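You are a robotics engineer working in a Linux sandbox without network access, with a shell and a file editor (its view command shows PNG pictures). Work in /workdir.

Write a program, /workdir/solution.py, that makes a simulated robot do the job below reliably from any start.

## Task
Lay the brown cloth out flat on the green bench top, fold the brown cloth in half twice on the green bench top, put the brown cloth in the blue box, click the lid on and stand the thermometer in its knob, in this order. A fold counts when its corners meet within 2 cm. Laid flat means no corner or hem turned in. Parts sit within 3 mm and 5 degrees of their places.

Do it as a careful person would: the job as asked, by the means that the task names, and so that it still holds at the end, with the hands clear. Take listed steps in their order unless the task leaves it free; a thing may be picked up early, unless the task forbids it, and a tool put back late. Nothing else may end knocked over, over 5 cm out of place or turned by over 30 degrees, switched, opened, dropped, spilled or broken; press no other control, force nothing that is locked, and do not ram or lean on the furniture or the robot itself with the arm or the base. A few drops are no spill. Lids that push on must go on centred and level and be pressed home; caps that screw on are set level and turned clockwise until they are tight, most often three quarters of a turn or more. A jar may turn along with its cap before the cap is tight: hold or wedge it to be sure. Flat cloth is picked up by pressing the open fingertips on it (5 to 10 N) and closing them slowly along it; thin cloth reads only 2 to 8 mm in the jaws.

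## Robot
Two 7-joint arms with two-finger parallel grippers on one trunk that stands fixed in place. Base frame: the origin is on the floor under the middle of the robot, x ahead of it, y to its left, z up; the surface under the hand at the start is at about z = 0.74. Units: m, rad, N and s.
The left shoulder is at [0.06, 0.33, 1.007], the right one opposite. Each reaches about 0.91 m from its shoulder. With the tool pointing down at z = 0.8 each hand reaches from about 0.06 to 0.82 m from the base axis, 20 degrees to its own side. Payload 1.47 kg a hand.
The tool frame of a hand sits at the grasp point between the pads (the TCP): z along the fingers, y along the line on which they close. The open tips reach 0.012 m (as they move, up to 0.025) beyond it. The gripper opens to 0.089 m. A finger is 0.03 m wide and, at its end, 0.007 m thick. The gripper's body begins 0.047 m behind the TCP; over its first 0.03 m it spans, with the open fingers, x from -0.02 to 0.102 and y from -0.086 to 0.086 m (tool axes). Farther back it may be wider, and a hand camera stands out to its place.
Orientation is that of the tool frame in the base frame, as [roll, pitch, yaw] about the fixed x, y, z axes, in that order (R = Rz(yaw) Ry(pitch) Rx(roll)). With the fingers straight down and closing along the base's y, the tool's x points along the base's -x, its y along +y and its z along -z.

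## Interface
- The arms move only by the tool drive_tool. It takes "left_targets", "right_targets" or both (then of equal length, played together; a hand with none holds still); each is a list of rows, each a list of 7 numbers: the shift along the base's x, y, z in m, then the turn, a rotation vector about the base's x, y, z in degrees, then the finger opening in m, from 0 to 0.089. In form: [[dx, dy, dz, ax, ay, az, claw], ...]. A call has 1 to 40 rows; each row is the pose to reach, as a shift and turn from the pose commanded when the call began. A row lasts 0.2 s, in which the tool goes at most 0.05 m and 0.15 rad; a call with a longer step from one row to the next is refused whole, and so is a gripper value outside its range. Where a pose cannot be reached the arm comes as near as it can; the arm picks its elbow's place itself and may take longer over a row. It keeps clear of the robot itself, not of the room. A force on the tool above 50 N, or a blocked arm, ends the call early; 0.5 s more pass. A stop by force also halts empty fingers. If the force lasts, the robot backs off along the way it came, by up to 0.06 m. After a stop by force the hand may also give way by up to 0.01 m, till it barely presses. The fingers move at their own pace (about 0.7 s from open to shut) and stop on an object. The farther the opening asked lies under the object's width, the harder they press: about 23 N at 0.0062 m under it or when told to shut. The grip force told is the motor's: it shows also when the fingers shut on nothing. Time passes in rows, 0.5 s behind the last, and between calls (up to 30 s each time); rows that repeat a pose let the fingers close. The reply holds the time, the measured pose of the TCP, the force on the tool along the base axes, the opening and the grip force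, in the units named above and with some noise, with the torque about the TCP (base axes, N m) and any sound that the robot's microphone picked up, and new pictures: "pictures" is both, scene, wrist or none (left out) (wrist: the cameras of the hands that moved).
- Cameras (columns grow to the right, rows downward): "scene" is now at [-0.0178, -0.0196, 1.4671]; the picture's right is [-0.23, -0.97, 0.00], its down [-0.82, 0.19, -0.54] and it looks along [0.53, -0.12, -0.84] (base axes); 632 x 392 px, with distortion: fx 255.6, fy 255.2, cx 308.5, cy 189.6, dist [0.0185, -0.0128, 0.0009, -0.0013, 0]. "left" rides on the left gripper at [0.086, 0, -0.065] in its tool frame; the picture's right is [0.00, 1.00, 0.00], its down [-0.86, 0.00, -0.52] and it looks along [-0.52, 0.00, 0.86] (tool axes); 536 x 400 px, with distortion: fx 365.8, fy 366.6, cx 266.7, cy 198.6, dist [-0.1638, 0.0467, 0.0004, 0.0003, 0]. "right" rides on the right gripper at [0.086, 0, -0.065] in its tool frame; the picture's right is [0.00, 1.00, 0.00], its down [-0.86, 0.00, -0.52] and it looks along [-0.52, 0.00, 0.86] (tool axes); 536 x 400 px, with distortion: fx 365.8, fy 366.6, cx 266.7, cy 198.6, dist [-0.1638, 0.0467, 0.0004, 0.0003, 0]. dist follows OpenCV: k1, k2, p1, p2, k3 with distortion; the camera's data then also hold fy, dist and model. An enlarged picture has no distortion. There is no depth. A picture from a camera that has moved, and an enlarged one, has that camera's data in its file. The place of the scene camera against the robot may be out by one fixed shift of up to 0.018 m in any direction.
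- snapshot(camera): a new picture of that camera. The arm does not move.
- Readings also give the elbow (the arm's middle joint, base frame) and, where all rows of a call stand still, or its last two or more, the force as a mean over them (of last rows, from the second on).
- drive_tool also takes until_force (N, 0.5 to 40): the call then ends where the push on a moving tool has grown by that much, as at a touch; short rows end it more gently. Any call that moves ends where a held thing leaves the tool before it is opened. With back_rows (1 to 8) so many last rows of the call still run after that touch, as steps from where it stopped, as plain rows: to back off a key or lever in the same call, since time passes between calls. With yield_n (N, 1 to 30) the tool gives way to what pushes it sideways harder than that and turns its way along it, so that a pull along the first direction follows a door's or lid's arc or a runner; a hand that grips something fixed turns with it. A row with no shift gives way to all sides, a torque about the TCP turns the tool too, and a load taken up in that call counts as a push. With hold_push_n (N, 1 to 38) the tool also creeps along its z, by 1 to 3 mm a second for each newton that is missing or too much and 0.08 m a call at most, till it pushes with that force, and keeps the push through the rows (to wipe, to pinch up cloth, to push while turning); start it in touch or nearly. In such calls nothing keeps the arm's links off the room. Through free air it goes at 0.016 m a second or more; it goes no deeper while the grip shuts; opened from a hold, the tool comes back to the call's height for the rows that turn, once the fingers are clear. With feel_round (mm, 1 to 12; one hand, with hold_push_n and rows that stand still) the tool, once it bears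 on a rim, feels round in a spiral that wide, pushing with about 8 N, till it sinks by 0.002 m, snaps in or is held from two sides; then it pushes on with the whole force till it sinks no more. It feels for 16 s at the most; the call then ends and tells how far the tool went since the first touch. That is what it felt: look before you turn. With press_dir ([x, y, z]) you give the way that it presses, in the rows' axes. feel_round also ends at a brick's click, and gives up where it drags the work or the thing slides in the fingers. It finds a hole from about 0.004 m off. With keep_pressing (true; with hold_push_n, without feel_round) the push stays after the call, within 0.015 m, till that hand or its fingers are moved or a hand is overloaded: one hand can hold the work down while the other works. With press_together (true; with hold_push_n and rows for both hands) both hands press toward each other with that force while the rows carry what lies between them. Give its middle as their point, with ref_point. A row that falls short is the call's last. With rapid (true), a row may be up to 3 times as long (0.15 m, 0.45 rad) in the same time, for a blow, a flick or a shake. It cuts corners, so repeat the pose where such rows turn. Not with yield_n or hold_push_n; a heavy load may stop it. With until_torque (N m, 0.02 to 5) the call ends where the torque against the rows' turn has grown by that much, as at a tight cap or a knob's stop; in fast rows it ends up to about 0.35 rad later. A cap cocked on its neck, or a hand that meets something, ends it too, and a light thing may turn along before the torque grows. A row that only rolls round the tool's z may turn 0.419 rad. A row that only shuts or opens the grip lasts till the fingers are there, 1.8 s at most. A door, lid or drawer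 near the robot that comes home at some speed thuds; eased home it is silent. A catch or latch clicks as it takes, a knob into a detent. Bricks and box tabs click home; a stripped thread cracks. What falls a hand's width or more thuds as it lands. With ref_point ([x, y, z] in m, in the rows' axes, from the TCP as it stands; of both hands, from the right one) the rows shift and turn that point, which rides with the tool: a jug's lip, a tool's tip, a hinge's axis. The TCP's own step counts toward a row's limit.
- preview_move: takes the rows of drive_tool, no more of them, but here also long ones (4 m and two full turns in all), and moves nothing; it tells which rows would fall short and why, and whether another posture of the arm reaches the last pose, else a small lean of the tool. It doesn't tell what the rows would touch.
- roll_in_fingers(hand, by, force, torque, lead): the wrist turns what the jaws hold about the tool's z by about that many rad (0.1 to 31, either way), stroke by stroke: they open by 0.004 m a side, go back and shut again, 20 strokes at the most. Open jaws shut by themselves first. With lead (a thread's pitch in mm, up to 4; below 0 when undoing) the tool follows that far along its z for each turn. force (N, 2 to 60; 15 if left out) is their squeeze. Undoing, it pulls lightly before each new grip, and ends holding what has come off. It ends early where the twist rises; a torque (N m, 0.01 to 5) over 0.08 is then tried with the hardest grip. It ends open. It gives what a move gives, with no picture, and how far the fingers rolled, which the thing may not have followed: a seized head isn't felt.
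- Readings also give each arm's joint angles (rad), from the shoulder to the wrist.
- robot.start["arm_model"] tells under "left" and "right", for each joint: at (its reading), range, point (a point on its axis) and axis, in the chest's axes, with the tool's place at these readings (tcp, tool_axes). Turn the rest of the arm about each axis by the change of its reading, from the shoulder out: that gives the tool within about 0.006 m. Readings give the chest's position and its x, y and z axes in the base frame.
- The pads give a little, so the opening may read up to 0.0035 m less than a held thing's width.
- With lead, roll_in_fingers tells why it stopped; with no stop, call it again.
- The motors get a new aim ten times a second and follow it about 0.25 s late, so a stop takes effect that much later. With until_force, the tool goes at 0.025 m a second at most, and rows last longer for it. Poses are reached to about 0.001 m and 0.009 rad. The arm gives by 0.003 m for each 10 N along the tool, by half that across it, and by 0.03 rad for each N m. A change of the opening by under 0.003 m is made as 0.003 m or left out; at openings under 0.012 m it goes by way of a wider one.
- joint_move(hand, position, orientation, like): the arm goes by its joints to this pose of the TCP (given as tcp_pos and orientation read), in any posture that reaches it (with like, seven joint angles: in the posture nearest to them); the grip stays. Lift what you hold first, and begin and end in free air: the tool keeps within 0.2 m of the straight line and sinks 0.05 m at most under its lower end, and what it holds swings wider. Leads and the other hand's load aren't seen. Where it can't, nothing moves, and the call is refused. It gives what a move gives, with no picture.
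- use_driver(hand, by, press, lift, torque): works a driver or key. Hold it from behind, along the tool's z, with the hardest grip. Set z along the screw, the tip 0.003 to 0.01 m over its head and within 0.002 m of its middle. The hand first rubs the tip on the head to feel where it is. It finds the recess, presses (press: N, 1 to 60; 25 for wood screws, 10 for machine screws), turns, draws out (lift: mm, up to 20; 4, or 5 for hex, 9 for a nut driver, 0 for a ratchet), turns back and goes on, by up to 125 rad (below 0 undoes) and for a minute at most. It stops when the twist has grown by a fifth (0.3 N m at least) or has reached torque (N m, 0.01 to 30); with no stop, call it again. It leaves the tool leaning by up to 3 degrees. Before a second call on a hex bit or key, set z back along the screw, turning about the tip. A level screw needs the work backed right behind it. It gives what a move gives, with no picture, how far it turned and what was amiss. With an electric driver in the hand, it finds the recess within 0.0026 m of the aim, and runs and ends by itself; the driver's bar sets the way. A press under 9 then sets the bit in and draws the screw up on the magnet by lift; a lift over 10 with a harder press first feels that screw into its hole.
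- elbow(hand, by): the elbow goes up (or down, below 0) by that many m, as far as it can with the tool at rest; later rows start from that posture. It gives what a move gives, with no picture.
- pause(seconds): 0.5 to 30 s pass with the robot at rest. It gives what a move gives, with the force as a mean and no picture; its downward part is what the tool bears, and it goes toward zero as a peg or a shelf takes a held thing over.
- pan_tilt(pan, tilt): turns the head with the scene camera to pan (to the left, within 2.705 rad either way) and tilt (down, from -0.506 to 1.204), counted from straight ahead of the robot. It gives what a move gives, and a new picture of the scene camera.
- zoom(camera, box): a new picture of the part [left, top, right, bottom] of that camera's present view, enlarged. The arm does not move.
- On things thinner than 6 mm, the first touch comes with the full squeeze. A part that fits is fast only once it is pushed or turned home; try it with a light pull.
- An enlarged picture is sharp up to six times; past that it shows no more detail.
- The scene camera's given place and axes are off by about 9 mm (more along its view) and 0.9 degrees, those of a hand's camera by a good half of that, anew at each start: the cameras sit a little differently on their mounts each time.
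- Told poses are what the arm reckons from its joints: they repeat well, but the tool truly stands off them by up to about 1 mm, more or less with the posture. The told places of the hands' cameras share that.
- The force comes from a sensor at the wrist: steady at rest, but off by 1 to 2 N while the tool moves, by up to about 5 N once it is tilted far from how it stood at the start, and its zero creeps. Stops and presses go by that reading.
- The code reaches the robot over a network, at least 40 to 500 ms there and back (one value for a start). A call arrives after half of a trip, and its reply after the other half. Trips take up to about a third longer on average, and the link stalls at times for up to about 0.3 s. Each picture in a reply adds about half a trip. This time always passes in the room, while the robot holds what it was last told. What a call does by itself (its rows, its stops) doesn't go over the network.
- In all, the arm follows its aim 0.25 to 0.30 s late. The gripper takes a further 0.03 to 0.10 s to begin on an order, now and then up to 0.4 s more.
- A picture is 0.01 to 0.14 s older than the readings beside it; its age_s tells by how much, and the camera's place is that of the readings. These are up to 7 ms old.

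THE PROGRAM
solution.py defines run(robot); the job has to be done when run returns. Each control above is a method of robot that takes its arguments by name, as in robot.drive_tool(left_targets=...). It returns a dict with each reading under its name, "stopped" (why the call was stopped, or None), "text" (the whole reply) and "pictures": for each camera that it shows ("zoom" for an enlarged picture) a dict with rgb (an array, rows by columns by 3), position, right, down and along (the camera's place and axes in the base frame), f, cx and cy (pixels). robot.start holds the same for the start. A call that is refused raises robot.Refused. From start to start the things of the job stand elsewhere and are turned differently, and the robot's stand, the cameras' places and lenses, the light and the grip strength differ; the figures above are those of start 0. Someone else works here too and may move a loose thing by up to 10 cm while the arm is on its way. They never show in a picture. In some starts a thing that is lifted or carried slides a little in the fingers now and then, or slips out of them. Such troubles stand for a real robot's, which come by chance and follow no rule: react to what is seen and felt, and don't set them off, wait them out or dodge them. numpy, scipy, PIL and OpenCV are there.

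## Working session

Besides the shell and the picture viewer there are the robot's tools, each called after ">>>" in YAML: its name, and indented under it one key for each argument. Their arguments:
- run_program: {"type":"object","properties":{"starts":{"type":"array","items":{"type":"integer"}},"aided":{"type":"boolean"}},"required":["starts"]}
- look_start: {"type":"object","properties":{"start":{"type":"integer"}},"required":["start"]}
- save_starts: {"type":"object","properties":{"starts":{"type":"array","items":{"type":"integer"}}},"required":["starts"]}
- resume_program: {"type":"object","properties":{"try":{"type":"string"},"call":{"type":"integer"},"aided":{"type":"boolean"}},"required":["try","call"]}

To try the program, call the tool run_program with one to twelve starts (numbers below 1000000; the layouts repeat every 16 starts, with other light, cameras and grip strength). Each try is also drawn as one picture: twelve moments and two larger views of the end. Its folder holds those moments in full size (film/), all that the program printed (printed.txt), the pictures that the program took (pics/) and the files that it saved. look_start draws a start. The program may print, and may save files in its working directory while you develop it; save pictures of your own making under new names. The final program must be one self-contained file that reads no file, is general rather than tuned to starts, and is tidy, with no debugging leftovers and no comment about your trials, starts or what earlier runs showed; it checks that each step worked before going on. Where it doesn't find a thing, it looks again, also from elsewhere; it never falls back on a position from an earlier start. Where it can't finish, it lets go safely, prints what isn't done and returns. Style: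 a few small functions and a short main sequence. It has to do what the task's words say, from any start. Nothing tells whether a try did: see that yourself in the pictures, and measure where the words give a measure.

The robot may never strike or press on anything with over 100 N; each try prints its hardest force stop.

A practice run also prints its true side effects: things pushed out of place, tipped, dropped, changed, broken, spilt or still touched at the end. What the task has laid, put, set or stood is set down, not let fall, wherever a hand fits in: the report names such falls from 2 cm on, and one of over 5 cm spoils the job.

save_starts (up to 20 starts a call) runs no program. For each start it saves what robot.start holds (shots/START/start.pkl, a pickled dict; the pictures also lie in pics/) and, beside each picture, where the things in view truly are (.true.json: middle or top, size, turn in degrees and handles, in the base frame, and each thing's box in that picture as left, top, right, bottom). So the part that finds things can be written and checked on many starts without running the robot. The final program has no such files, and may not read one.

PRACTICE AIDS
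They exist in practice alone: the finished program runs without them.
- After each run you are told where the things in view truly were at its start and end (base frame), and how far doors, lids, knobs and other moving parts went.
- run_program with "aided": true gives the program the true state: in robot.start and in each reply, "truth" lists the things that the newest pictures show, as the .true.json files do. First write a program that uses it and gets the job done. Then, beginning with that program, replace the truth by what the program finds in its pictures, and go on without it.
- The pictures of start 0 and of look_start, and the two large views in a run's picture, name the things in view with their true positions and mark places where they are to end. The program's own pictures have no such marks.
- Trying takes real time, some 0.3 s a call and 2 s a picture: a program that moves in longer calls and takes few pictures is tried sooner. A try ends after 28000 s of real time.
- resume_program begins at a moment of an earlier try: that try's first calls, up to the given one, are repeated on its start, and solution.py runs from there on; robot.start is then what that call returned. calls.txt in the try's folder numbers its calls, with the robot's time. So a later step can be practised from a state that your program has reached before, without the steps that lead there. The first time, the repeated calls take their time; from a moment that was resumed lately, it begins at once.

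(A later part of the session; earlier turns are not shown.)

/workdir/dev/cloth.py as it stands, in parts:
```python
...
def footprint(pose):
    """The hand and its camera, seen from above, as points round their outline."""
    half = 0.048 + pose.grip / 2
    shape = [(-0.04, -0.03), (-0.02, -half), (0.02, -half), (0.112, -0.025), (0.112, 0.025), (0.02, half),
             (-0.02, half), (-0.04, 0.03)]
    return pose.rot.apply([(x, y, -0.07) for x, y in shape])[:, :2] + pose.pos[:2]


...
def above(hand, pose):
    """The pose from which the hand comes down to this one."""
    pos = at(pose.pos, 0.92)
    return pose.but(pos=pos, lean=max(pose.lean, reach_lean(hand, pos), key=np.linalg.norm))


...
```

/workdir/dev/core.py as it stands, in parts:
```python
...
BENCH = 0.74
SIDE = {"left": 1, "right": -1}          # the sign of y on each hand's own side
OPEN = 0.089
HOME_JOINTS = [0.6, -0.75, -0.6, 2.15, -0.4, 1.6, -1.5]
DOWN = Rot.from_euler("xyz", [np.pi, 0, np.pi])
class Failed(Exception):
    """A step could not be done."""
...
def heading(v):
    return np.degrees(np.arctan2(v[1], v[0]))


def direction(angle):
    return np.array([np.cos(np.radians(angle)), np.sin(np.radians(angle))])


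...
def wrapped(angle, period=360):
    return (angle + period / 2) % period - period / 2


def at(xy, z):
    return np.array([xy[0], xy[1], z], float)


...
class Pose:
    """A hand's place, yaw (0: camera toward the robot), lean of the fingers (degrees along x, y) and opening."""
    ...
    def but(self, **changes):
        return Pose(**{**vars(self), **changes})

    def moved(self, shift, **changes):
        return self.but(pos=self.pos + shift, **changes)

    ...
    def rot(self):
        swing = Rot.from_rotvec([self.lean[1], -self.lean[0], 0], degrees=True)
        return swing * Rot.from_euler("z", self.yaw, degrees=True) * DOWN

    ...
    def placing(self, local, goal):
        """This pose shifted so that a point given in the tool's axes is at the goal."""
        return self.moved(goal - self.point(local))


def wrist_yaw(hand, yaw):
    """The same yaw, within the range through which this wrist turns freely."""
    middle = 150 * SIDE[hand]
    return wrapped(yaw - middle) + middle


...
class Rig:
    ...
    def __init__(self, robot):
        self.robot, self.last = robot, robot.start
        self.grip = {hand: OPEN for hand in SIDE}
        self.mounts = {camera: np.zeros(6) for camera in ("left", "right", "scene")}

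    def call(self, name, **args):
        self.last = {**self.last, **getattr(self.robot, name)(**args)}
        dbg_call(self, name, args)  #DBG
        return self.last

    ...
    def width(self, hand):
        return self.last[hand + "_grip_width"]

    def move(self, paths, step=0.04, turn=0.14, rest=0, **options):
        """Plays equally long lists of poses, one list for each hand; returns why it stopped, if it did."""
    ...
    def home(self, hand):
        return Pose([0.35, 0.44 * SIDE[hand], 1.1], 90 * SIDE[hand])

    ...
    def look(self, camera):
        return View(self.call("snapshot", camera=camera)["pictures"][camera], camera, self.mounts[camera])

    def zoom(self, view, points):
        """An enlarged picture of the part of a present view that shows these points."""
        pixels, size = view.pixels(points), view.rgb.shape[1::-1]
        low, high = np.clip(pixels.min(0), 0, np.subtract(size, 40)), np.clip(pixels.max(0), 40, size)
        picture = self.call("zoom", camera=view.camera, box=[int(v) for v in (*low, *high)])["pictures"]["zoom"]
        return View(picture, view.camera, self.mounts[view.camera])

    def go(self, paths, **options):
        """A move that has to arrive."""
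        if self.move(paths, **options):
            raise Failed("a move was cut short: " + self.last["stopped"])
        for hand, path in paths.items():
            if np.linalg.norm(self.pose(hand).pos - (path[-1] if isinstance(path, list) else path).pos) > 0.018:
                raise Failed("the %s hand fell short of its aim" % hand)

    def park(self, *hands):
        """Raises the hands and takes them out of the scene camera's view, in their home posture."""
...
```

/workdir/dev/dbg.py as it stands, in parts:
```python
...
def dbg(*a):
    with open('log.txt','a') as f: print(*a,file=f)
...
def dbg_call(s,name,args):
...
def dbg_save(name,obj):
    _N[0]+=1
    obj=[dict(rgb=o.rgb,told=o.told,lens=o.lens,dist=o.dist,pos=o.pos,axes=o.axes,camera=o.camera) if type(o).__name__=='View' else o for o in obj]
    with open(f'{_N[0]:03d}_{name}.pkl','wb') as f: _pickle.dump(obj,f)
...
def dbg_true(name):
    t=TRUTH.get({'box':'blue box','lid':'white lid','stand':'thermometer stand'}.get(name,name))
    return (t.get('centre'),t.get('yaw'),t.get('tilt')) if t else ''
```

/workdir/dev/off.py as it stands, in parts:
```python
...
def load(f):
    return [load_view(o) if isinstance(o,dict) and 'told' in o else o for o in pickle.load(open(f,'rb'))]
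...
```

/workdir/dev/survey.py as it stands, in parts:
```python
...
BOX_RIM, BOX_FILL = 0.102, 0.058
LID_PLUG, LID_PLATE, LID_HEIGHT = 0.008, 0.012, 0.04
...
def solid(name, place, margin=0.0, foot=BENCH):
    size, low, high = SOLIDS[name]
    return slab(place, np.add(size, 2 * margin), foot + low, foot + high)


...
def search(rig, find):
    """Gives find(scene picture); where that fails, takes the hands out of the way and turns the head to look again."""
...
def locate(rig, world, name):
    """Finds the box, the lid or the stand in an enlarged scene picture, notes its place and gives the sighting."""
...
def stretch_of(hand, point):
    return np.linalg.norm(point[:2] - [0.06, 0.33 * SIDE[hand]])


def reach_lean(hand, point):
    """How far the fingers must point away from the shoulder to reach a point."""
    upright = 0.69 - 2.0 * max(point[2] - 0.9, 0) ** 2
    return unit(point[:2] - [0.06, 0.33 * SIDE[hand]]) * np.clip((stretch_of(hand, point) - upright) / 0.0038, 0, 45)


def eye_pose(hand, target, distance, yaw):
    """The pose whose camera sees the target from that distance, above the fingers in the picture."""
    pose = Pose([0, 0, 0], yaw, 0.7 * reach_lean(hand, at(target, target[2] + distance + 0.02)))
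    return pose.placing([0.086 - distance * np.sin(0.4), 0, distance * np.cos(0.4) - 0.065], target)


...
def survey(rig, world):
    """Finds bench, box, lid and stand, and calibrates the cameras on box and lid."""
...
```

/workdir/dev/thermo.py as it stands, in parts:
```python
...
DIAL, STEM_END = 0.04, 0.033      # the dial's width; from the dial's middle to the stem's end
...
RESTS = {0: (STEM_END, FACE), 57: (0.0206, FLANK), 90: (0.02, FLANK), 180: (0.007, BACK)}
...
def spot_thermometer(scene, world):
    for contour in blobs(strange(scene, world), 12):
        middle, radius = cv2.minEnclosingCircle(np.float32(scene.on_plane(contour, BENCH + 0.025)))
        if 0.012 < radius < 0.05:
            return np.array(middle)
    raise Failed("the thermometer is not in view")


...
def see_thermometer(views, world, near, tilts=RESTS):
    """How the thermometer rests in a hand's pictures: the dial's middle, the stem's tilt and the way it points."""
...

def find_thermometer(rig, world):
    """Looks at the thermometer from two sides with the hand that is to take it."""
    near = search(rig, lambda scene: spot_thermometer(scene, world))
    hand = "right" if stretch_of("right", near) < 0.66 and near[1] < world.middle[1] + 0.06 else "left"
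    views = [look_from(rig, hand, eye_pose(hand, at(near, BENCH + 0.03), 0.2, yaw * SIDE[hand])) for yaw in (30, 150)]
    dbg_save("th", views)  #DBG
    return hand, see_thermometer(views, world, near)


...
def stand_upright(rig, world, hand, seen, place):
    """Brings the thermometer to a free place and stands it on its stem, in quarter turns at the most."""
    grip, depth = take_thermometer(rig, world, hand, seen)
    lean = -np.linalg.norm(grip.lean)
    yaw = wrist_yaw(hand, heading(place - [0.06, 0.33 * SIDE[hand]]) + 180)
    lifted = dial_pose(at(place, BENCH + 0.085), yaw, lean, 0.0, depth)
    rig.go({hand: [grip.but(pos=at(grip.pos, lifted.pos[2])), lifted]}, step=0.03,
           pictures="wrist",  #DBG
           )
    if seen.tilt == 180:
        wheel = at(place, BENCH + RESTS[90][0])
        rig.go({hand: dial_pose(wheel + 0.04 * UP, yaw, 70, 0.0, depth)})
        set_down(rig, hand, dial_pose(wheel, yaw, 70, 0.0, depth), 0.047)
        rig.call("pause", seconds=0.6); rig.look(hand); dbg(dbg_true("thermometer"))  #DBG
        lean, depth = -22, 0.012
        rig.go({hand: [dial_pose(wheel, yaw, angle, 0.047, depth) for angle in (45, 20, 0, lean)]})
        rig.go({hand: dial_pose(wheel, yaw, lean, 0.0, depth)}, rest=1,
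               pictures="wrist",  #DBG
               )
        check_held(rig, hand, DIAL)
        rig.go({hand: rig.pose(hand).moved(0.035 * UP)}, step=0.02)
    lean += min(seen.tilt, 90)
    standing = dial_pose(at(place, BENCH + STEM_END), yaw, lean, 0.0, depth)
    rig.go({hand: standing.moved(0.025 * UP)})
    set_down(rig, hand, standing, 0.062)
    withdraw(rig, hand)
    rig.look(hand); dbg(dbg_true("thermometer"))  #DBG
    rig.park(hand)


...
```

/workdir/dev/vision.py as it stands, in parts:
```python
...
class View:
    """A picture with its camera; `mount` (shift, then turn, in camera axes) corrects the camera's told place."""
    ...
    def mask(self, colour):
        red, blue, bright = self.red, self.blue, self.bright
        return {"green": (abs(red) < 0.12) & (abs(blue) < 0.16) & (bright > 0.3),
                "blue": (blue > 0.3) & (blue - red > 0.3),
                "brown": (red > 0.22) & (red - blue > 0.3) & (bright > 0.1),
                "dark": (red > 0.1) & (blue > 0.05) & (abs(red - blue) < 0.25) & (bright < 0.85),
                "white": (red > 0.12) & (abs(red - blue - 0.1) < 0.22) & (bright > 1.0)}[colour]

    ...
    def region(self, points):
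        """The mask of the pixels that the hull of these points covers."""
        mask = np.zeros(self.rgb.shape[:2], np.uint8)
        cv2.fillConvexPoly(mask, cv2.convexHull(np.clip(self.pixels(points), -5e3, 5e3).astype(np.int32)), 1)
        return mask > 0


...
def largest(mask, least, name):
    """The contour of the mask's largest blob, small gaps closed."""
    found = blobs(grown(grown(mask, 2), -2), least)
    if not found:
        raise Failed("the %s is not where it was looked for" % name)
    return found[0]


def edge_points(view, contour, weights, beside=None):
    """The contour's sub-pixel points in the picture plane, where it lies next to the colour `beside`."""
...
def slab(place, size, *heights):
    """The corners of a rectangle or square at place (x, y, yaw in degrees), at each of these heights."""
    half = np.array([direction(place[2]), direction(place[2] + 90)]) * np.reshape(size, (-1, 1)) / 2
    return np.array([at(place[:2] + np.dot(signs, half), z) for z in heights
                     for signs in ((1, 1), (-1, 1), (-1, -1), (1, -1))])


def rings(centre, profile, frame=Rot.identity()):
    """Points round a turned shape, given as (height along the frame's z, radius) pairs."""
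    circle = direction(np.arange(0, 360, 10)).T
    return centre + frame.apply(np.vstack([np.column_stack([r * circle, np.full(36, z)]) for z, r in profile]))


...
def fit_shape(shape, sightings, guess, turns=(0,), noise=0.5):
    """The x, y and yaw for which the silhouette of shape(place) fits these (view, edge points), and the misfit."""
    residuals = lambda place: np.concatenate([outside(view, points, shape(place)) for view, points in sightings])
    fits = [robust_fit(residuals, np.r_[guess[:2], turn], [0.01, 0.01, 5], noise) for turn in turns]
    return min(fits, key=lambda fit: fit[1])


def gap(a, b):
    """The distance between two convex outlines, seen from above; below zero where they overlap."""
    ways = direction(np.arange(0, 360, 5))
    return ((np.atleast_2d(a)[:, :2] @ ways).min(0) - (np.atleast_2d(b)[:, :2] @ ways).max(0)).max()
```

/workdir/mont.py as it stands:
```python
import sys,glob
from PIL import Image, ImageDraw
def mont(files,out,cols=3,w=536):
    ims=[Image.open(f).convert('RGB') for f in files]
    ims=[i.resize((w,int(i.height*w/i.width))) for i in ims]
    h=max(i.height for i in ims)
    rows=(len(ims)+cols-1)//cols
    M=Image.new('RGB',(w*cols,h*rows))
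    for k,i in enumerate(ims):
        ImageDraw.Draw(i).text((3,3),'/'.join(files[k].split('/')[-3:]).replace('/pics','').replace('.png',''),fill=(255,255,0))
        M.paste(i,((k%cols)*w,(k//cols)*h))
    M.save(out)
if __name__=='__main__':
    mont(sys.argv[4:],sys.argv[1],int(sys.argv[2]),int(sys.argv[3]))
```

View /workdir/runs/021_start0/film.png

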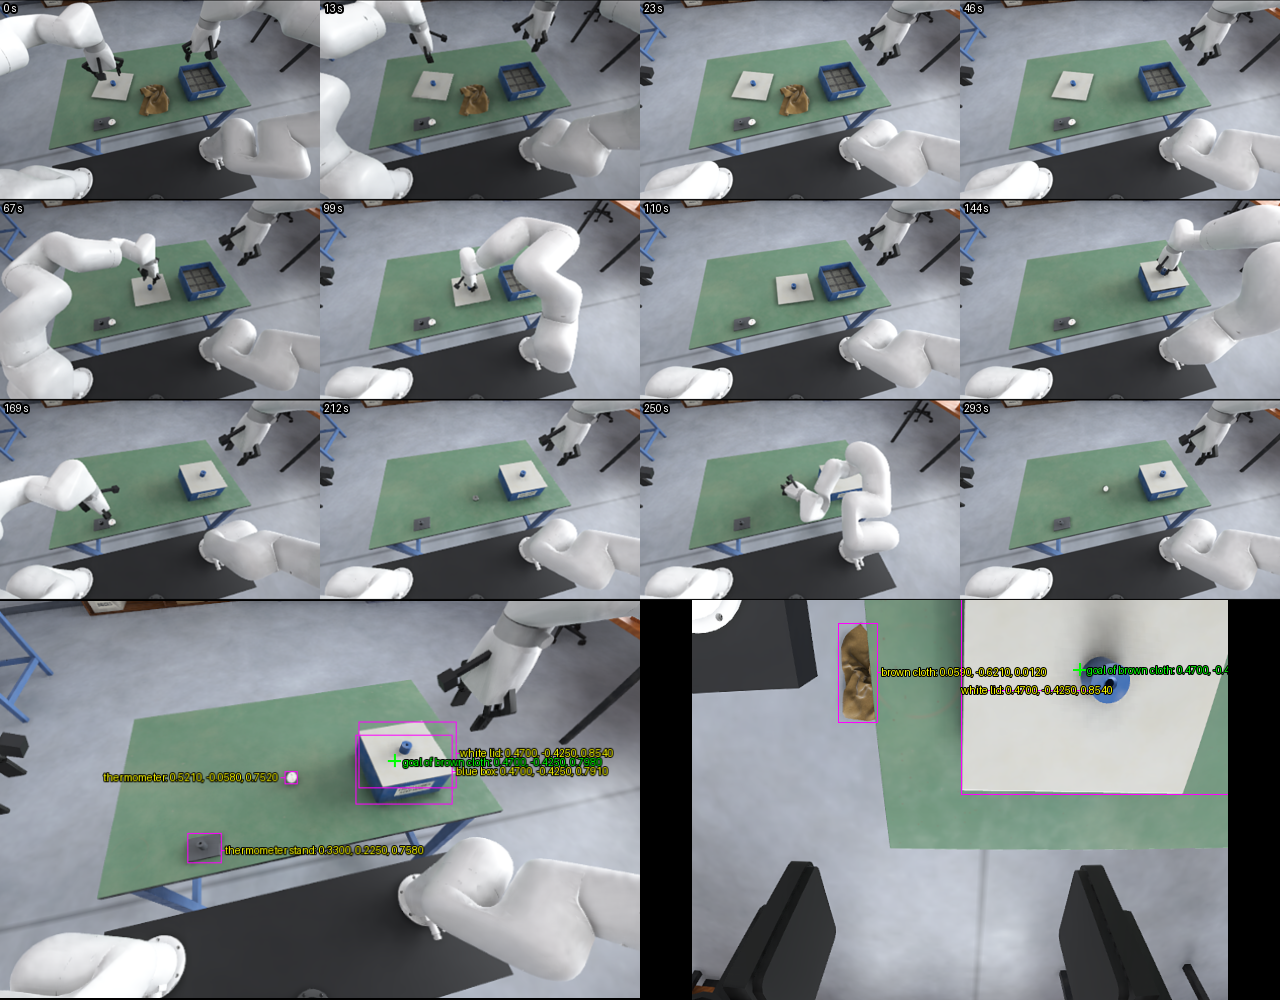

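```bash
cd /workdir && cat dev/kin.py; python3 - <<'E'
import pickle,numpy as np
s=pickle.load(open('shots/0/start.pkl','rb'))
m=s['arm_model']['left']
print(m.keys() if isinstance(m,dict) else type(m))
print(m)
E
grep -n "leant" runs/021_start*/log.txt | cut -c1-400; cat runs/021_start15/printed.txt | tail -5
```

```text
import numpy as np,pickle
from scipy.spatial.transform import Rotation as Rot
from scipy.optimize import least_squares
S=pickle.load(open('/workdir/shots/0/start.pkl','rb')); M=S['arm_model']; C=np.array([0,0,1.007])
def fk(h,q):
    m=M[h]; R=np.eye(3); t=np.zeros(3); pts=[]
    for i in range(7):
        a=np.array(m['axis'][i]); a=a/np.linalg.norm(a); p=np.array(m['point'][i])
        pts.append(R@p+t+C)
        Ri=Rot.from_rotvec(a*(q[i]-m['at'][i])).as_matrix()
        t=R@(p-Ri@p)+t; R=R@Ri
    return R@np.array(m['tcp'])+t+C, R@np.array(m['tool_axes']).T, pts
DOWN=Rot.from_euler('xyz',[np.pi,0,np.pi])
def ori(yaw,lean=(0,0)):
    return Rot.from_rotvec([-lean[1],lean[0],0],degrees=True).inv()*Rot.from_euler('z',yaw,degrees=True)*DOWN
def ik(h,p,R,q0,w=0.002):
    rg=np.array(M[h]['range'])
    def f(q):
        P,Q,_=fk(h,q); return np.r_[P-p,0.2*(Rot.from_matrix(Q)*R.inv()).as_rotvec(),w*(q-q0)]
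    r=least_squares(f,np.clip(q0,rg[:,0]+.01,rg[:,1]-.01),bounds=(rg[:,0],rg[:,1]))
    return r.x,np.linalg.norm(r.fun[:6])
if __name__=='__main__':
    np.set_printoptions(precision=3,suppress=True)
    q0=np.array([0.8,-0.4,-0.7,2.1,-0.3,1.4,-1.3])
    for h,s in(('left',1),('right',-1)):
        q,e=ik(h,np.array([0.42,0.33*s,1.06]),ori(90*s),q0); print(h,q,e,fk(h,q)[2][3])
    for z in (0.765,0.9,1.1,1.2):
      for lean in (0,15,30,45,60):
        R=ori(-90,(lean,0)); q=q0.copy()
        for x in np.arange(0.5,1.1,0.01):
            q,e=ik('right',np.array([x,-0.33,z]),R,q,1e-4)
            if e>1e-3: break
        print(z,lean,R.apply([0,0,1]),'reach',round(x-0.07,2))
dict_keys(['at', 'range', 'point', 'axis', 'slides', 'tcp', 'tool_axes'])
{'at': [0.4749, -0.08762, 0.04398, 2.01778, 0.00384, 1.21196, -2.62375], 'range': [[-3.05433, 3.05433], [-2.02458, 2.05949], [-3.05433, 3.05433], [-0.05236, 3.15905], [-3.05433, 3.05433], [-1.65806, 3.10669], [-3.05433, 3.05433]], 'point': [[0.06, 0.33, 0.0], [0.06, 0.33, 0.0], [0.0372, 0.3417, 0.2919], [0.0826, 0.3158, 0.2965], [0.3848, 0.1435, 0.2486], [0.3848, 0.1435, 0.2486], [0.4509, 0.106, 0.1515]], 'axis': [[0.0, 0.0, -1.0], [0.4572, 0.8894, 0.0], [0.0778, -0.04, -0.9962], [0.4957, 0.8685, 0.0038], [-0.8137, 0.4628, 0.3517], [0.4945, 0.8692, 0.0003], [0.0003, -0.0005, 1.0]], 'slides': [False, False, False, False, False, False, False], 'tcp': [0.4508, 0.1061, 0.0017], 'tool_axes': [[-1.0, -0.0006, 0.0003], [-0.0006, 1.0, 0.0005], [-0.0003, 0.0005, -1.0]]}
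runs/021_start0/log.txt:146:[106] go<set_down<stand_upright  t=235.9 | r [0.4923, -0.0725, 0.7794] y-149 l[60, 36] F[0.5, 0.7, -0.3] w0.0395 the right forearm leant on something, up to 14 N
runs/021_start0/log.txt:147:[107] set_down<stand_upright<stand_in_knob  t=237.2 | r [0.4935, -0.073, 0.7799] y-149 l[60, 36] F[0.5, 0.6, -0.2] w0.0395 the right forearm leant on something, up to 54 N hardest press of base, trunk or arm so far: 54 N stops so far: 1 stopped in row 3 (right hand): the arm was blocked (forearm on something outside); the commanded pose is now the measured one
runs/021_start1/log.txt:92:[68] set_down<stand_upright<stand_in_knob  t=148.0 | l [0.4941, 0.0931, 0.7685] y151 l[62, -33] F[0.4, -0.7, 0.4] w0.0391 the left forearm leant on something, up to 5 N stopped in row 7 (left hand): FORCE
runs/021_start15/log.txt:121:[91] set_down<stand_upright<stand_in_knob  t=218.9 | l [0.494, -0.0049, 0.7724] y142 l[55, -43] F[-0.1, 0.3, -1.7] w0.0396 the left forearm leant on something, up to 57 N hardest press of base, trunk or arm so far: 56 N stops so far: 1 stopped in row 8 (left hand): the arm was blocked (forearm on something outside); the commanded pose is now the measured one
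runs/021_start15/log.txt:122:[92] go<set_down<stand_upright  t=220.3 | l [0.4943, -0.0046, 0.7727] y142 l[55, -43] F[-0.1, 0.4, -1.5] w0.0464 the left forearm leant on something, up to 19 N hardest press of base, trunk or arm so far: 56 N stops so far: 1
runs/021_start15/log.txt:123:[93] stand_upright<stand_in_knob pause t=221.7 the left forearm leant on something, up to 19 N hardest press of base, trunk or arm so far: 56 N stops so far: 1
runs/021_start15/log.txt:126:[95] go<stand_upright<stand_in_knob  t=225.9 | l [0.5127, -0.0155, 0.7694] y142 l[-18, 13] F[0.0, 0.6, 0.4] w0.0464 the left forearm leant on something, up to 19 N hardest press of base, trunk or arm so far: 56 N stops so far: 1
```

```bash
cd /workdir && ls runs/021_start1/pics | grep png | tr '\n' ' '; cat runs/021_start1/calls.txt | head -5
```

```text
000_left.png 000_right.png 000_scene.png 004_scene.png 005_scene.png 006_zoom.png 007_scene.png 008_zoom.png 009_left.png 009_right.png 011_left.png 011_right.png 012_left.png 012_right.png 017_scene.png 018_scene.png 019_zoom.png 020_scene.png 021_zoom.png 029_scene.png 030_zoom.png 031_scene.png 032_zoom.png 033_scene.png 035_left.png 047_scene.png 048_zoom.png 049_right.png 050_right.png 052_right.png 053_right.png 056_right.png 060_right.png 061_right.png 061_scene.png 063_right.png 063_scene.png 070_scene.png 071_left.png 072_left.png 075_left.png 079_left.png 086_left.png 089_left.png 097_left.png 101_scene.png 102_right.png 103_right.png 106_right.png 109_right.png 110_right.png 111_right.png 113_right.png 113_scene.png 118_right.png 1 5.0 s joint_move
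2 7.7 s joint_move
3 7.9 s snapshot
4 8.2 s snapshot
5 8.5 s zoom
```

```bash
cd /workdir/runs/021_start1/pics && python3 ../../../mont.py /workdir/pics/a.png 4 450 056_right.png 060_right.png 061_right.png 061_scene.png 079_left.png 086_left.png 089_left.png 097_left.png 109_right.png 110_right.png 111_right.png 113_right.png 113_scene.png 118_right.png 053_right.png 050_right.png
```

```text
(no output)
```

View /workdir/pics/a.png

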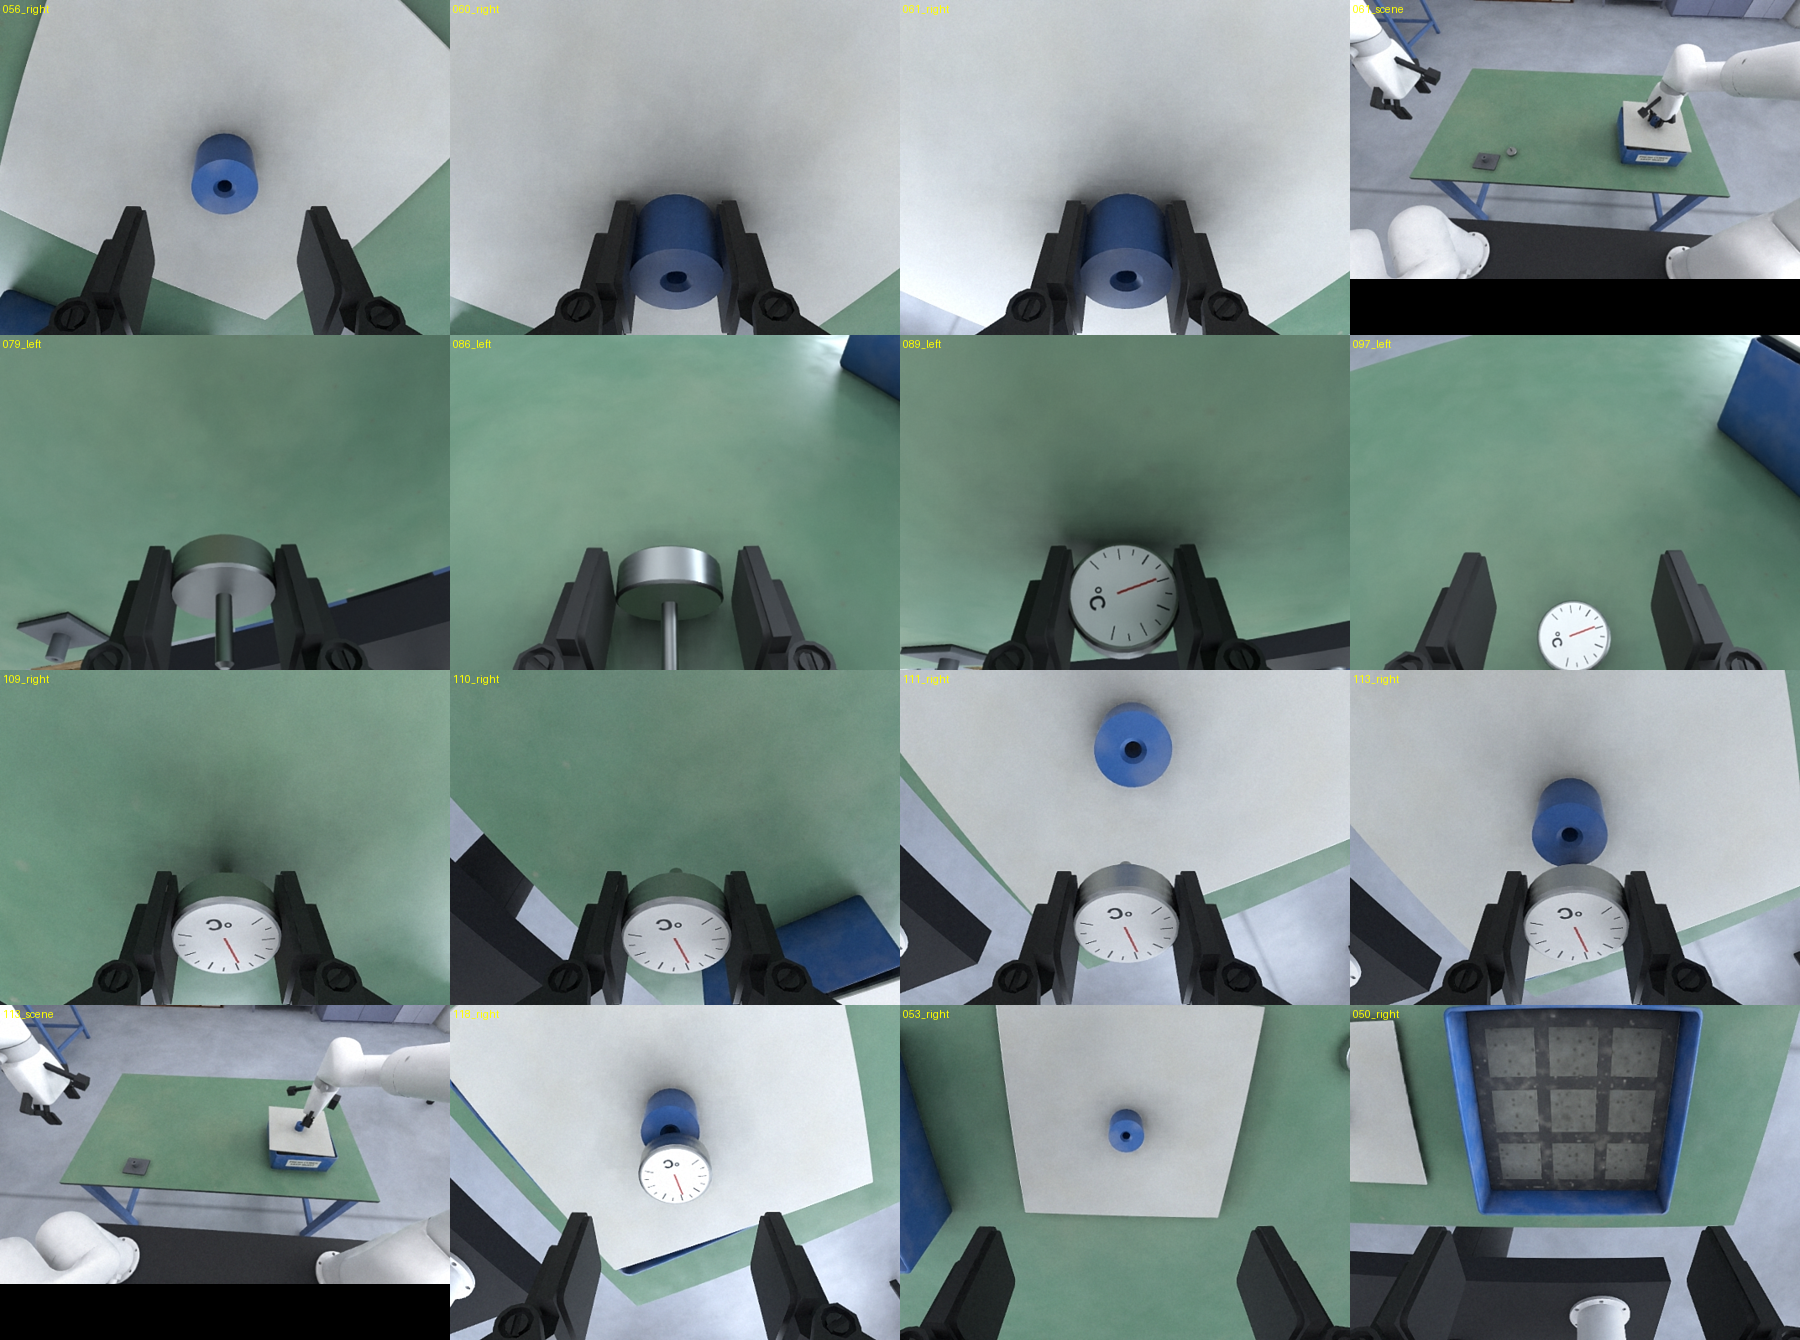

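```bash
cd /workdir && cat > dev/lid.py <<'E'

# ------------------------------------------------------------------ taking and setting down rigid things

def look_from(rig, hand, pose):
    rig.go({hand: pose}, rest=2, pictures="wrist")
    return View(rig.last["pictures"][hand], hand, rig.mounts[hand])


def carried(pose, place, goal, turn=0.0):
    """The pose that brings a thing held at this place to the goal, turned about the vertical."""
    spin = Rot.from_euler("z", turn, degrees=True)
    return Pose(at(goal, 0) + spin.apply(pose.pos - at(place, 0)), pose.yaw + turn,
                spin.apply(at(pose.lean, 0))[:2], pose.grip)


def shut_on(rig, hand, pose, width):
    rig.go({hand: pose.but(grip=0.0)}, rest=1)
    if abs(rig.width(hand) + 0.001 - width) > 0.004:
        raise Failed("the %s hand did not get hold" % hand)
    return pose.but(grip=0.0)


def seize(rig, hand, grip, shift_seen, width):
    """Takes a last look from just above the grip, comes down by feel and shuts; gives the holding pose."""
    rig.go({hand: above(hand, grip)}, step=0.048)
    shift = shift_seen(look_from(rig, hand, grip.moved(0.05 * UP)))
    if np.linalg.norm(shift) > 0.007:
        raise Failed("the thing to be taken has moved")
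    grip = grip.moved(at(shift, 0))
    rig.go({hand: [grip.moved(0.04 * UP), grip]}, step=0.01, until_force=5)
    return shut_on(rig, hand, grip, width)


def set_down(rig, hand, pose, opening):
    """Lowers what the hand holds till it touches, near this pose, and opens the fingers."""
    rig.go({hand: pose.moved(0.014 * UP)}, step=0.02)
    rig.move({hand: pose.moved(-0.006 * UP)}, step=0.002, until_force=2.5)
    rig.go({hand: rig.pose(hand).but(grip=opening)}, rest=1)


def withdraw(rig, hand):
    rig.go({hand: rig.pose(hand).moved(0.07 * UP)}, step=0.025)


def push_down(rig, force, rows=8, **options):
    """Presses with the right hand where it stands; gives the height of its TCP afterwards."""
    rig.call("drive_tool", right_targets=[[0.0] * 7] * rows, hold_push_n=force, **options)
    return rig.pose("right").pos[2]


# ------------------------------------------------------------------ the lid

KNOB = 0.032
SEATED = BENCH + BOX_RIM - LID_PLUG      # the height of the lid's foot on the closed box


def see_knob(view, place, foot=BENCH):
    """Where the knob of a lid whose foot is at this height stands in a hand's picture."""
    knob = lambda p: rings(at(p, foot), [(LID_PLATE, KNOB / 2), (LID_HEIGHT - 0.0005, KNOB / 2)])
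    near = view.region(slab(np.r_[place[:2], 0], 0.08, foot, foot + LID_HEIGHT))
    points = edge_points(view, largest(view.mask("blue") & near, 400, "knob"), (-1, 0, 0.3))
    found, misfit = fit_shape(knob, [(view, points)], place)
    dbg("   KNOB", found[:2], "%.2f" % misfit, dbg_true("lid"))  #DBG
    if misfit > 2.6:
        raise Failed("the knob does not look as it should")
    return found[:2]


def take_lid(rig, world, hand):
    """Grips the knob square to the lid's edges, leaning about the closing line if the reach calls for it."""
    tips = at(world.lid, BENCH + LID_PLATE + 0.004)
    lean = 1.3 * np.linalg.norm(reach_lean(hand, tips))
    yaw = wrist_yaw(hand, heading(tips[:2] - SHOULDER[hand]) + 180) if lean else 110 * SIDE[hand]
    yaw += wrapped(world.lid[2] - yaw, 90)
    grip = leaning(tips + (0.012 + 0.015 * np.sin(np.radians(lean))) * UP, yaw, lean, 0.06, 0.01)
    return seize(rig, hand, grip, lambda view: see_knob(view, world.lid) - world.lid[:2], KNOB)


def shift_lid(rig, world, place):
    """Carries the lid low over the bench with the left hand and sets it down at a new place."""
    swept = np.vstack([solid("lid", p) for p in (world.lid, place)])
    lift = UP * (0.016 if all(gap(swept, o) > 0.02 for o in small_things(rig, world)) else 0.06)
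    grip = take_lid(rig, world, "left")
    goal = carried(grip, world.lid, place, wrapped(place[2] - world.lid[2], 90))
    rig.go({"left": [grip.moved(lift), goal.moved(lift)]}, step=0.03)
    set_down(rig, "left", goal, 0.06)
    withdraw(rig, "left")
    rig.park("left")
    locate(rig, world, "lid")


def lid_askew(rig, world, foot):
    """By how many degrees the lid, held over the box, is turned against it in the scene camera."""
    view = rig.zoom(rig.look("scene"), solid("lid", world.box, 0.04, foot))
    contour = largest(view.mask("white") & view.region(solid("lid", world.box, 0.03, foot)), 400, "lid")
    place, misfit = fit_shape(lambda p: solid("lid", p, 0, foot), [(view, edge_points(view, contour, (1, 0, 0), "green"))],
                              world.box, [world.box[2]])
    dbg("   ASKEW", place - world.box, "%.2f" % misfit, dbg_true("lid"), dbg_true("box")); dbg_save("askew", [view])  #DBG
    return wrapped(place[2] - world.box[2], 90) if misfit < 2.6 else 0.0


def click_home(rig, seat):
    """Lowers the lid on the box and presses it; feels round first if it stays on the rim. Tells whether it clicked."""
    heard = len(rig.sounds)
    rig.move({"right": seat.moved(-0.003 * UP)}, step=0.002, until_force=5)
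    if push_down(rig, 10, 4) > seat.pos[2] + 0.006:
        push_down(rig, 12, 2, feel_round=6)
    for force in (28, 38):
        depth = seat.pos[2] - push_down(rig, force)
        dbg("   pressed", depth, dbg_true("lid"), dbg_true("box"), rig.sounds[heard:])  #DBG
        if any("snap" in sound or "click" in sound for sound in rig.sounds[heard:]):
            return True
    return False


def close_box(rig, world):
    """Brings the lid within the right hand's reach, sets it on the box and presses it home."""
    locate(rig, world, "box")
    locate(rig, world, "lid")
    if stretch_of("right", world.lid) > 0.68:
        shift_lid(rig, world, np.r_[world.middle - [0, 0.03], world.box[2]])
    grip = take_lid(rig, world, "right")
    seat = carried(grip, grip.pos, world.box, wrapped(world.box[2] - world.lid[2], 90)).moved((SEATED - BENCH) * UP)
    over = seat.moved(0.025 * UP)
    rig.go({"right": [grip.but(pos=at(grip.pos, over.pos[2])), over]}, rest=1)
    for _ in range(2):
        askew = lid_askew(rig, world, SEATED + 0.025)
        seat.yaw -= askew * (abs(askew) > 0.7)
        rig.go({"right": seat.moved(0.02 * UP)})
        if click_home(rig, seat):
            rig.go({"right": rig.pose("right").but(grip=0.06)}, rest=1)
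            withdraw(rig, "right")
            world.lid = world.box
            return
        rig.go({"right": seat.moved(0.025 * UP)}, step=0.01, rest=1)
    rig.go({"right": grip.but(pos=at(grip.pos, over.pos[2]))})
    set_down(rig, "right", grip, 0.06)
    raise Failed("the lid does not click on")
E
python3 - <<'E'
s=open('/workdir/dev/thermo.py').read()
s=s[:s.index('def find_thermometer')]
s+='''def small_things(rig, world):
    """The outlines of the stand and the thermometer."""
    locate(rig, world, "stand")
    world.thermometer = search(rig, lambda scene: spot_thermometer(scene, world))
    return solid("stand", world.stand), rings(at(world.thermometer, BENCH), [(0, 0.03)])


def find_thermometer(rig, world, hand=None):
    """Looks at the thermometer from two sides with the hand that is to take it."""
    near = search(rig, lambda scene: spot_thermometer(scene, world))
    hand = hand or ("right" if stretch_of("right", near) < 0.68 and near[1] < world.middle[1] + 0.1 else "left")
    views = [look_from(rig, hand, eye_pose(hand, at(near, BENCH + 0.03), 0.2, yaw * SIDE[hand])) for yaw in (45, 165)]
    dbg_save("th", views)  #DBG
    return hand, see_thermometer(views, world, near)


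def dial_depth(tilt):
    """How far beyond the TCP the dial's middle is taken."""
    return 0.0215 if tilt == 180 else 0.009


def take_thermometer(rig, world, hand, seen, lean=0):
    """Grips the dial by its rim, the hand turned to where it has room, the camera over the face if it lies askew."""
    post, knob = (rings(at(p, 0), [(0, KNOB / 2)]) for p in (world.stand, world.lid))

    def cost(grip):
        fingers, body = slab(np.r_[seen.middle[:2], grip.yaw], (0.03, 0.085), 0), footprint(grip)
        pairs = [(fingers, post), (body, solid("box", world.box, 0.005))]
        pairs += [(fingers, solid("stand", world.stand)), (fingers, solid("lid", world.lid))] * (seen.tilt > 0)
        pairs += [(body, post), (body, knob)] * bool(lean)
        twist = abs(grip.yaw - 170 * SIDE[hand])
        return (sum(max(0, 0.008 - gap(*pair)) for pair in pairs) * 1000 + max(0, twist - 125)
                + (abs(wrapped(grip.yaw - seen.way)) if seen.tilt % 180 else twist) / 180)

    yaws = (seen.way, seen.way + 180) if seen.tilt % 180 else range(0, 360, 10)
    depth = dial_depth(seen.tilt) - 0.012 * np.sin(np.radians(-lean))
    grip = min((leaning(seen.middle, wrist_yaw(hand, yaw), lean, 0.062, depth) for yaw in yaws), key=cost)
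    shift = lambda view: see_thermometer([view], world, seen.middle, [seen.tilt]).middle[:2] - seen.middle[:2]
    return seize(rig, hand, grip, shift, DIAL)


def move_thermometer(rig, world, hand, seen, place, upright):
    """Carries the thermometer to a free place; if asked, tips it there toward standing on its stem."""
    lean = -20 if upright and seen.tilt == 180 else 0
    grip = take_thermometer(rig, world, hand, seen, lean)
    depth = (seen.middle - grip.pos) @ grip.rot.apply(UP)
    upright = upright and (seen.tilt % 180 == 0 or abs(wrapped(grip.yaw - seen.way)) < 90)
    yaw = (168 if upright else 90) * SIDE[hand]
    pose = lambda tilt, lean, depth, grip=0.0: leaning(at(place, BENCH + RESTS[tilt][0]), yaw, lean, grip, depth)
    goal = pose(seen.tilt, lean, depth)
    rig.go({hand: [p.but(pos=at(p.pos, goal.pos[2] + 0.055)) for p in (grip, goal)]}, step=0.035)
    if upright and seen.tilt == 180:
        rig.go({hand: pose(90, 60, depth).moved(0.04 * UP)})
        set_down(rig, hand, pose(90, 60, depth), 0.047)
        rig.go({hand: [pose(90, angle, 0.012, 0.047) for angle in (45, 20, 0, -27)]})
        dbg(dbg_true("thermometer"))  #DBG
        rig.go({hand: shut_on(rig, hand, pose(90, -27, 0.012), DIAL).moved(0.035 * UP)}, step=0.02)
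        goal = pose(0, 63, 0.012)
    elif upright:
        goal = pose(57, 33, depth) if seen.tilt == 90 else pose(0, seen.tilt, depth)
    rig.go({hand: goal.moved(0.03 * UP)})
    set_down(rig, hand, goal, 0.062)
    withdraw(rig, hand)
    rig.park(hand)


def covered(view, place):
    """Whether something hides the top of the knob on the closed box."""
    return view.mask("blue")[view.region(rings(at(place, SEATED + LID_HEIGHT), [(0, 0.006)]))].mean() < 0.5


def feed_stem(rig, world, grip):
    """Takes the upright thermometer over the box and feeds its stem into the knob; tells whether it went in."""
    over = lambda place: grip.but(pos=at(place, grip.pos[2] + SEATED - BENCH + LID_HEIGHT))
    aside = over(world.box[:2] + 0.05 * direction(grip.yaw)).moved(0.02 * UP)
    rig.go({"right": grip.but(pos=at(grip.pos, aside.pos[2]))})
    world.lid = np.r_[see_knob(look_from(rig, "right", aside), world.box, SEATED), world.box[2]]
    touch = over(world.lid)
    for _ in range(2):
        rig.go({"right": touch.moved(0.014 * UP)}, step=0.015)
        rig.move({"right": touch.moved(-0.028 * UP)}, step=0.003, until_force=4)
        if push_down(rig, 8, 6) > touch.pos[2] - 0.012:
            push_down(rig, 10, 2, feel_round=6)
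        sunk = touch.pos[2] - push_down(rig, 12, 5)
        dbg("   sunk", sunk, dbg_true("thermometer"), dbg_true("lid"))  #DBG
        if sunk > 0.012:
            return True
    return False


def stand_in_knob(rig, world):
    """Stands the thermometer up within the right hand's reach, takes it by the dial and sets it into the knob."""
    for _ in range(4):
        hand, seen = find_thermometer(rig, world)
        if hand == "right" and seen.tilt == 0:
            break
        move_thermometer(rig, world, hand, seen, world.middle, upright=True)
    else:
        raise Failed("the thermometer does not stay upright")
    grip = take_thermometer(rig, world, "right", seen)
    if not feed_stem(rig, world, grip):
        rig.go({"right": [p.but(pos=at(p.pos, 0.95)) for p in (rig.pose("right"), grip)]}, step=0.025)
        set_down(rig, "right", grip, 0.062)
        raise Failed("the stem does not find the bore")
    rig.go({"right": rig.pose("right").but(grip=0.062)}, rest=1)
    withdraw(rig, "right")
    if not covered(look_from(rig, "right", eye_pose("right", at(world.lid, SEATED + LID_HEIGHT), 0.2, grip.yaw)), world.lid):
        raise Failed("the thermometer did not stay in the knob")
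'''
open('/workdir/dev/thermo.py','w').write(s)

s=open('/workdir/dev/core.py').read()
s=s.replace('''OPEN = 0.089
''','''SHOULDER = {hand: np.array([0.06, 0.33 * sign]) for hand, sign in SIDE.items()}
OPEN = 0.089
UP = np.array([0, 0, 1.0])
''')
s=s.replace('''def wrist_yaw(''','''def leaning(point, yaw, lean, grip, depth):
    """The pose with this point so far beyond the TCP, the fingers leaning by so much toward the camera's side."""
    return Pose(point, yaw, lean * direction(yaw + 180), grip).placing([0, 0, depth], point)


def wrist_yaw(''')
s=s.replace('''        self.robot, self.last = robot, robot.start
''','''        self.robot, self.last, self.sounds = robot, robot.start, []
''')
s=s.replace('''        dbg_call(self''','''        self.sounds += [line for line in self.last["text"].splitlines() if line.startswith("heard")]
        dbg_call(self''')
open('/workdir/dev/core.py','w').write(s)
s=open('/workdir/dev/survey.py').read()
s=s.replace("[0.06, 0.33 * SIDE[hand]]","SHOULDER[hand]")
open('/workdir/dev/survey.py','w').write(s)
E
python3 - <<'E'
import pickle
s=pickle.load(open('/workdir/shots/0/start.pkl','rb')); print(s.keys()); print(s['text'])
E
grep -n "snap" runs/021_start15/calls.txt runs/021_start15/printed.txt | head; grep -c . runs/021_start15/calls.txt; cat runs/021_start15/printed.txt
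```

```text
dict_keys(['stopped', 'text', 'time_s', 'left_tcp_pos', 'left_orientation', 'left_contact_force', 'left_torque', 'left_grip_width', 'left_gripper_force', 'left_joint angles', 'left_elbow', 'right_tcp_pos', 'right_orientation', 'right_contact_force', 'right_torque', 'right_grip_width', 'right_gripper_force', 'right_joint angles', 'right_elbow', 'chest position', 'chest axes', 'head pan, tilt', 'pictures', 'arm_model'])
time_s: 0.0
left_tcp_pos: [0.4506, 0.106, 1.0086]
left_orientation: [-3.142, 0.0, -3.142]
left_contact_force: [0.0, 0.0, 0.0]
left_torque: [0.0, 0.0, 0.0]
left_grip_width: 0.0889
left_gripper_force: 0.0
left_joint angles: [0.475, -0.087, 0.044, 2.018, 0.003, 1.211, -2.623]
left_elbow: [0.0829, 0.316, 1.303]
right_tcp_pos: [0.423, -0.3153, 1.0534]
right_orientation: [-3.141, 0.0, 3.141]
right_contact_force: [0.0, 0.0, 0.0]
right_torque: [0.0, 0.0, 0.0]
right_grip_width: 0.0889
right_gripper_force: 0.1
right_joint angles: [1.072, -0.613, -0.777, 2.157, -0.417, 1.457, -2.698]
right_elbow: [0.0261, -0.4692, 1.268]
chest position: [-0.0001, -0.0001, 1.0071]
chest axes: [[1.0, -0.0002, 0.0], [0.0002, 1.0, 0.0], [0.0, 0.0, 1.0]]
head pan, tilt: [-0.229, 0.998]
runs/021_start15/calls.txt:3:3 8.1 s snapshot
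runs/021_start15/calls.txt:4:4 8.5 s snapshot
runs/021_start15/calls.txt:6:6 9.5 s snapshot
runs/021_start15/calls.txt:12:12 26.3 s snapshot
runs/021_start15/calls.txt:13:13 26.7 s snapshot
runs/021_start15/calls.txt:15:15 27.7 s snapshot
runs/021_start15/calls.txt:22:22 47.3 s snapshot
runs/021_start15/calls.txt:24:24 48.2 s snapshot
runs/021_start15/calls.txt:26:26 49.1 s snapshot
runs/021_start15/calls.txt:37:37 74.6 s snapshot
122
```

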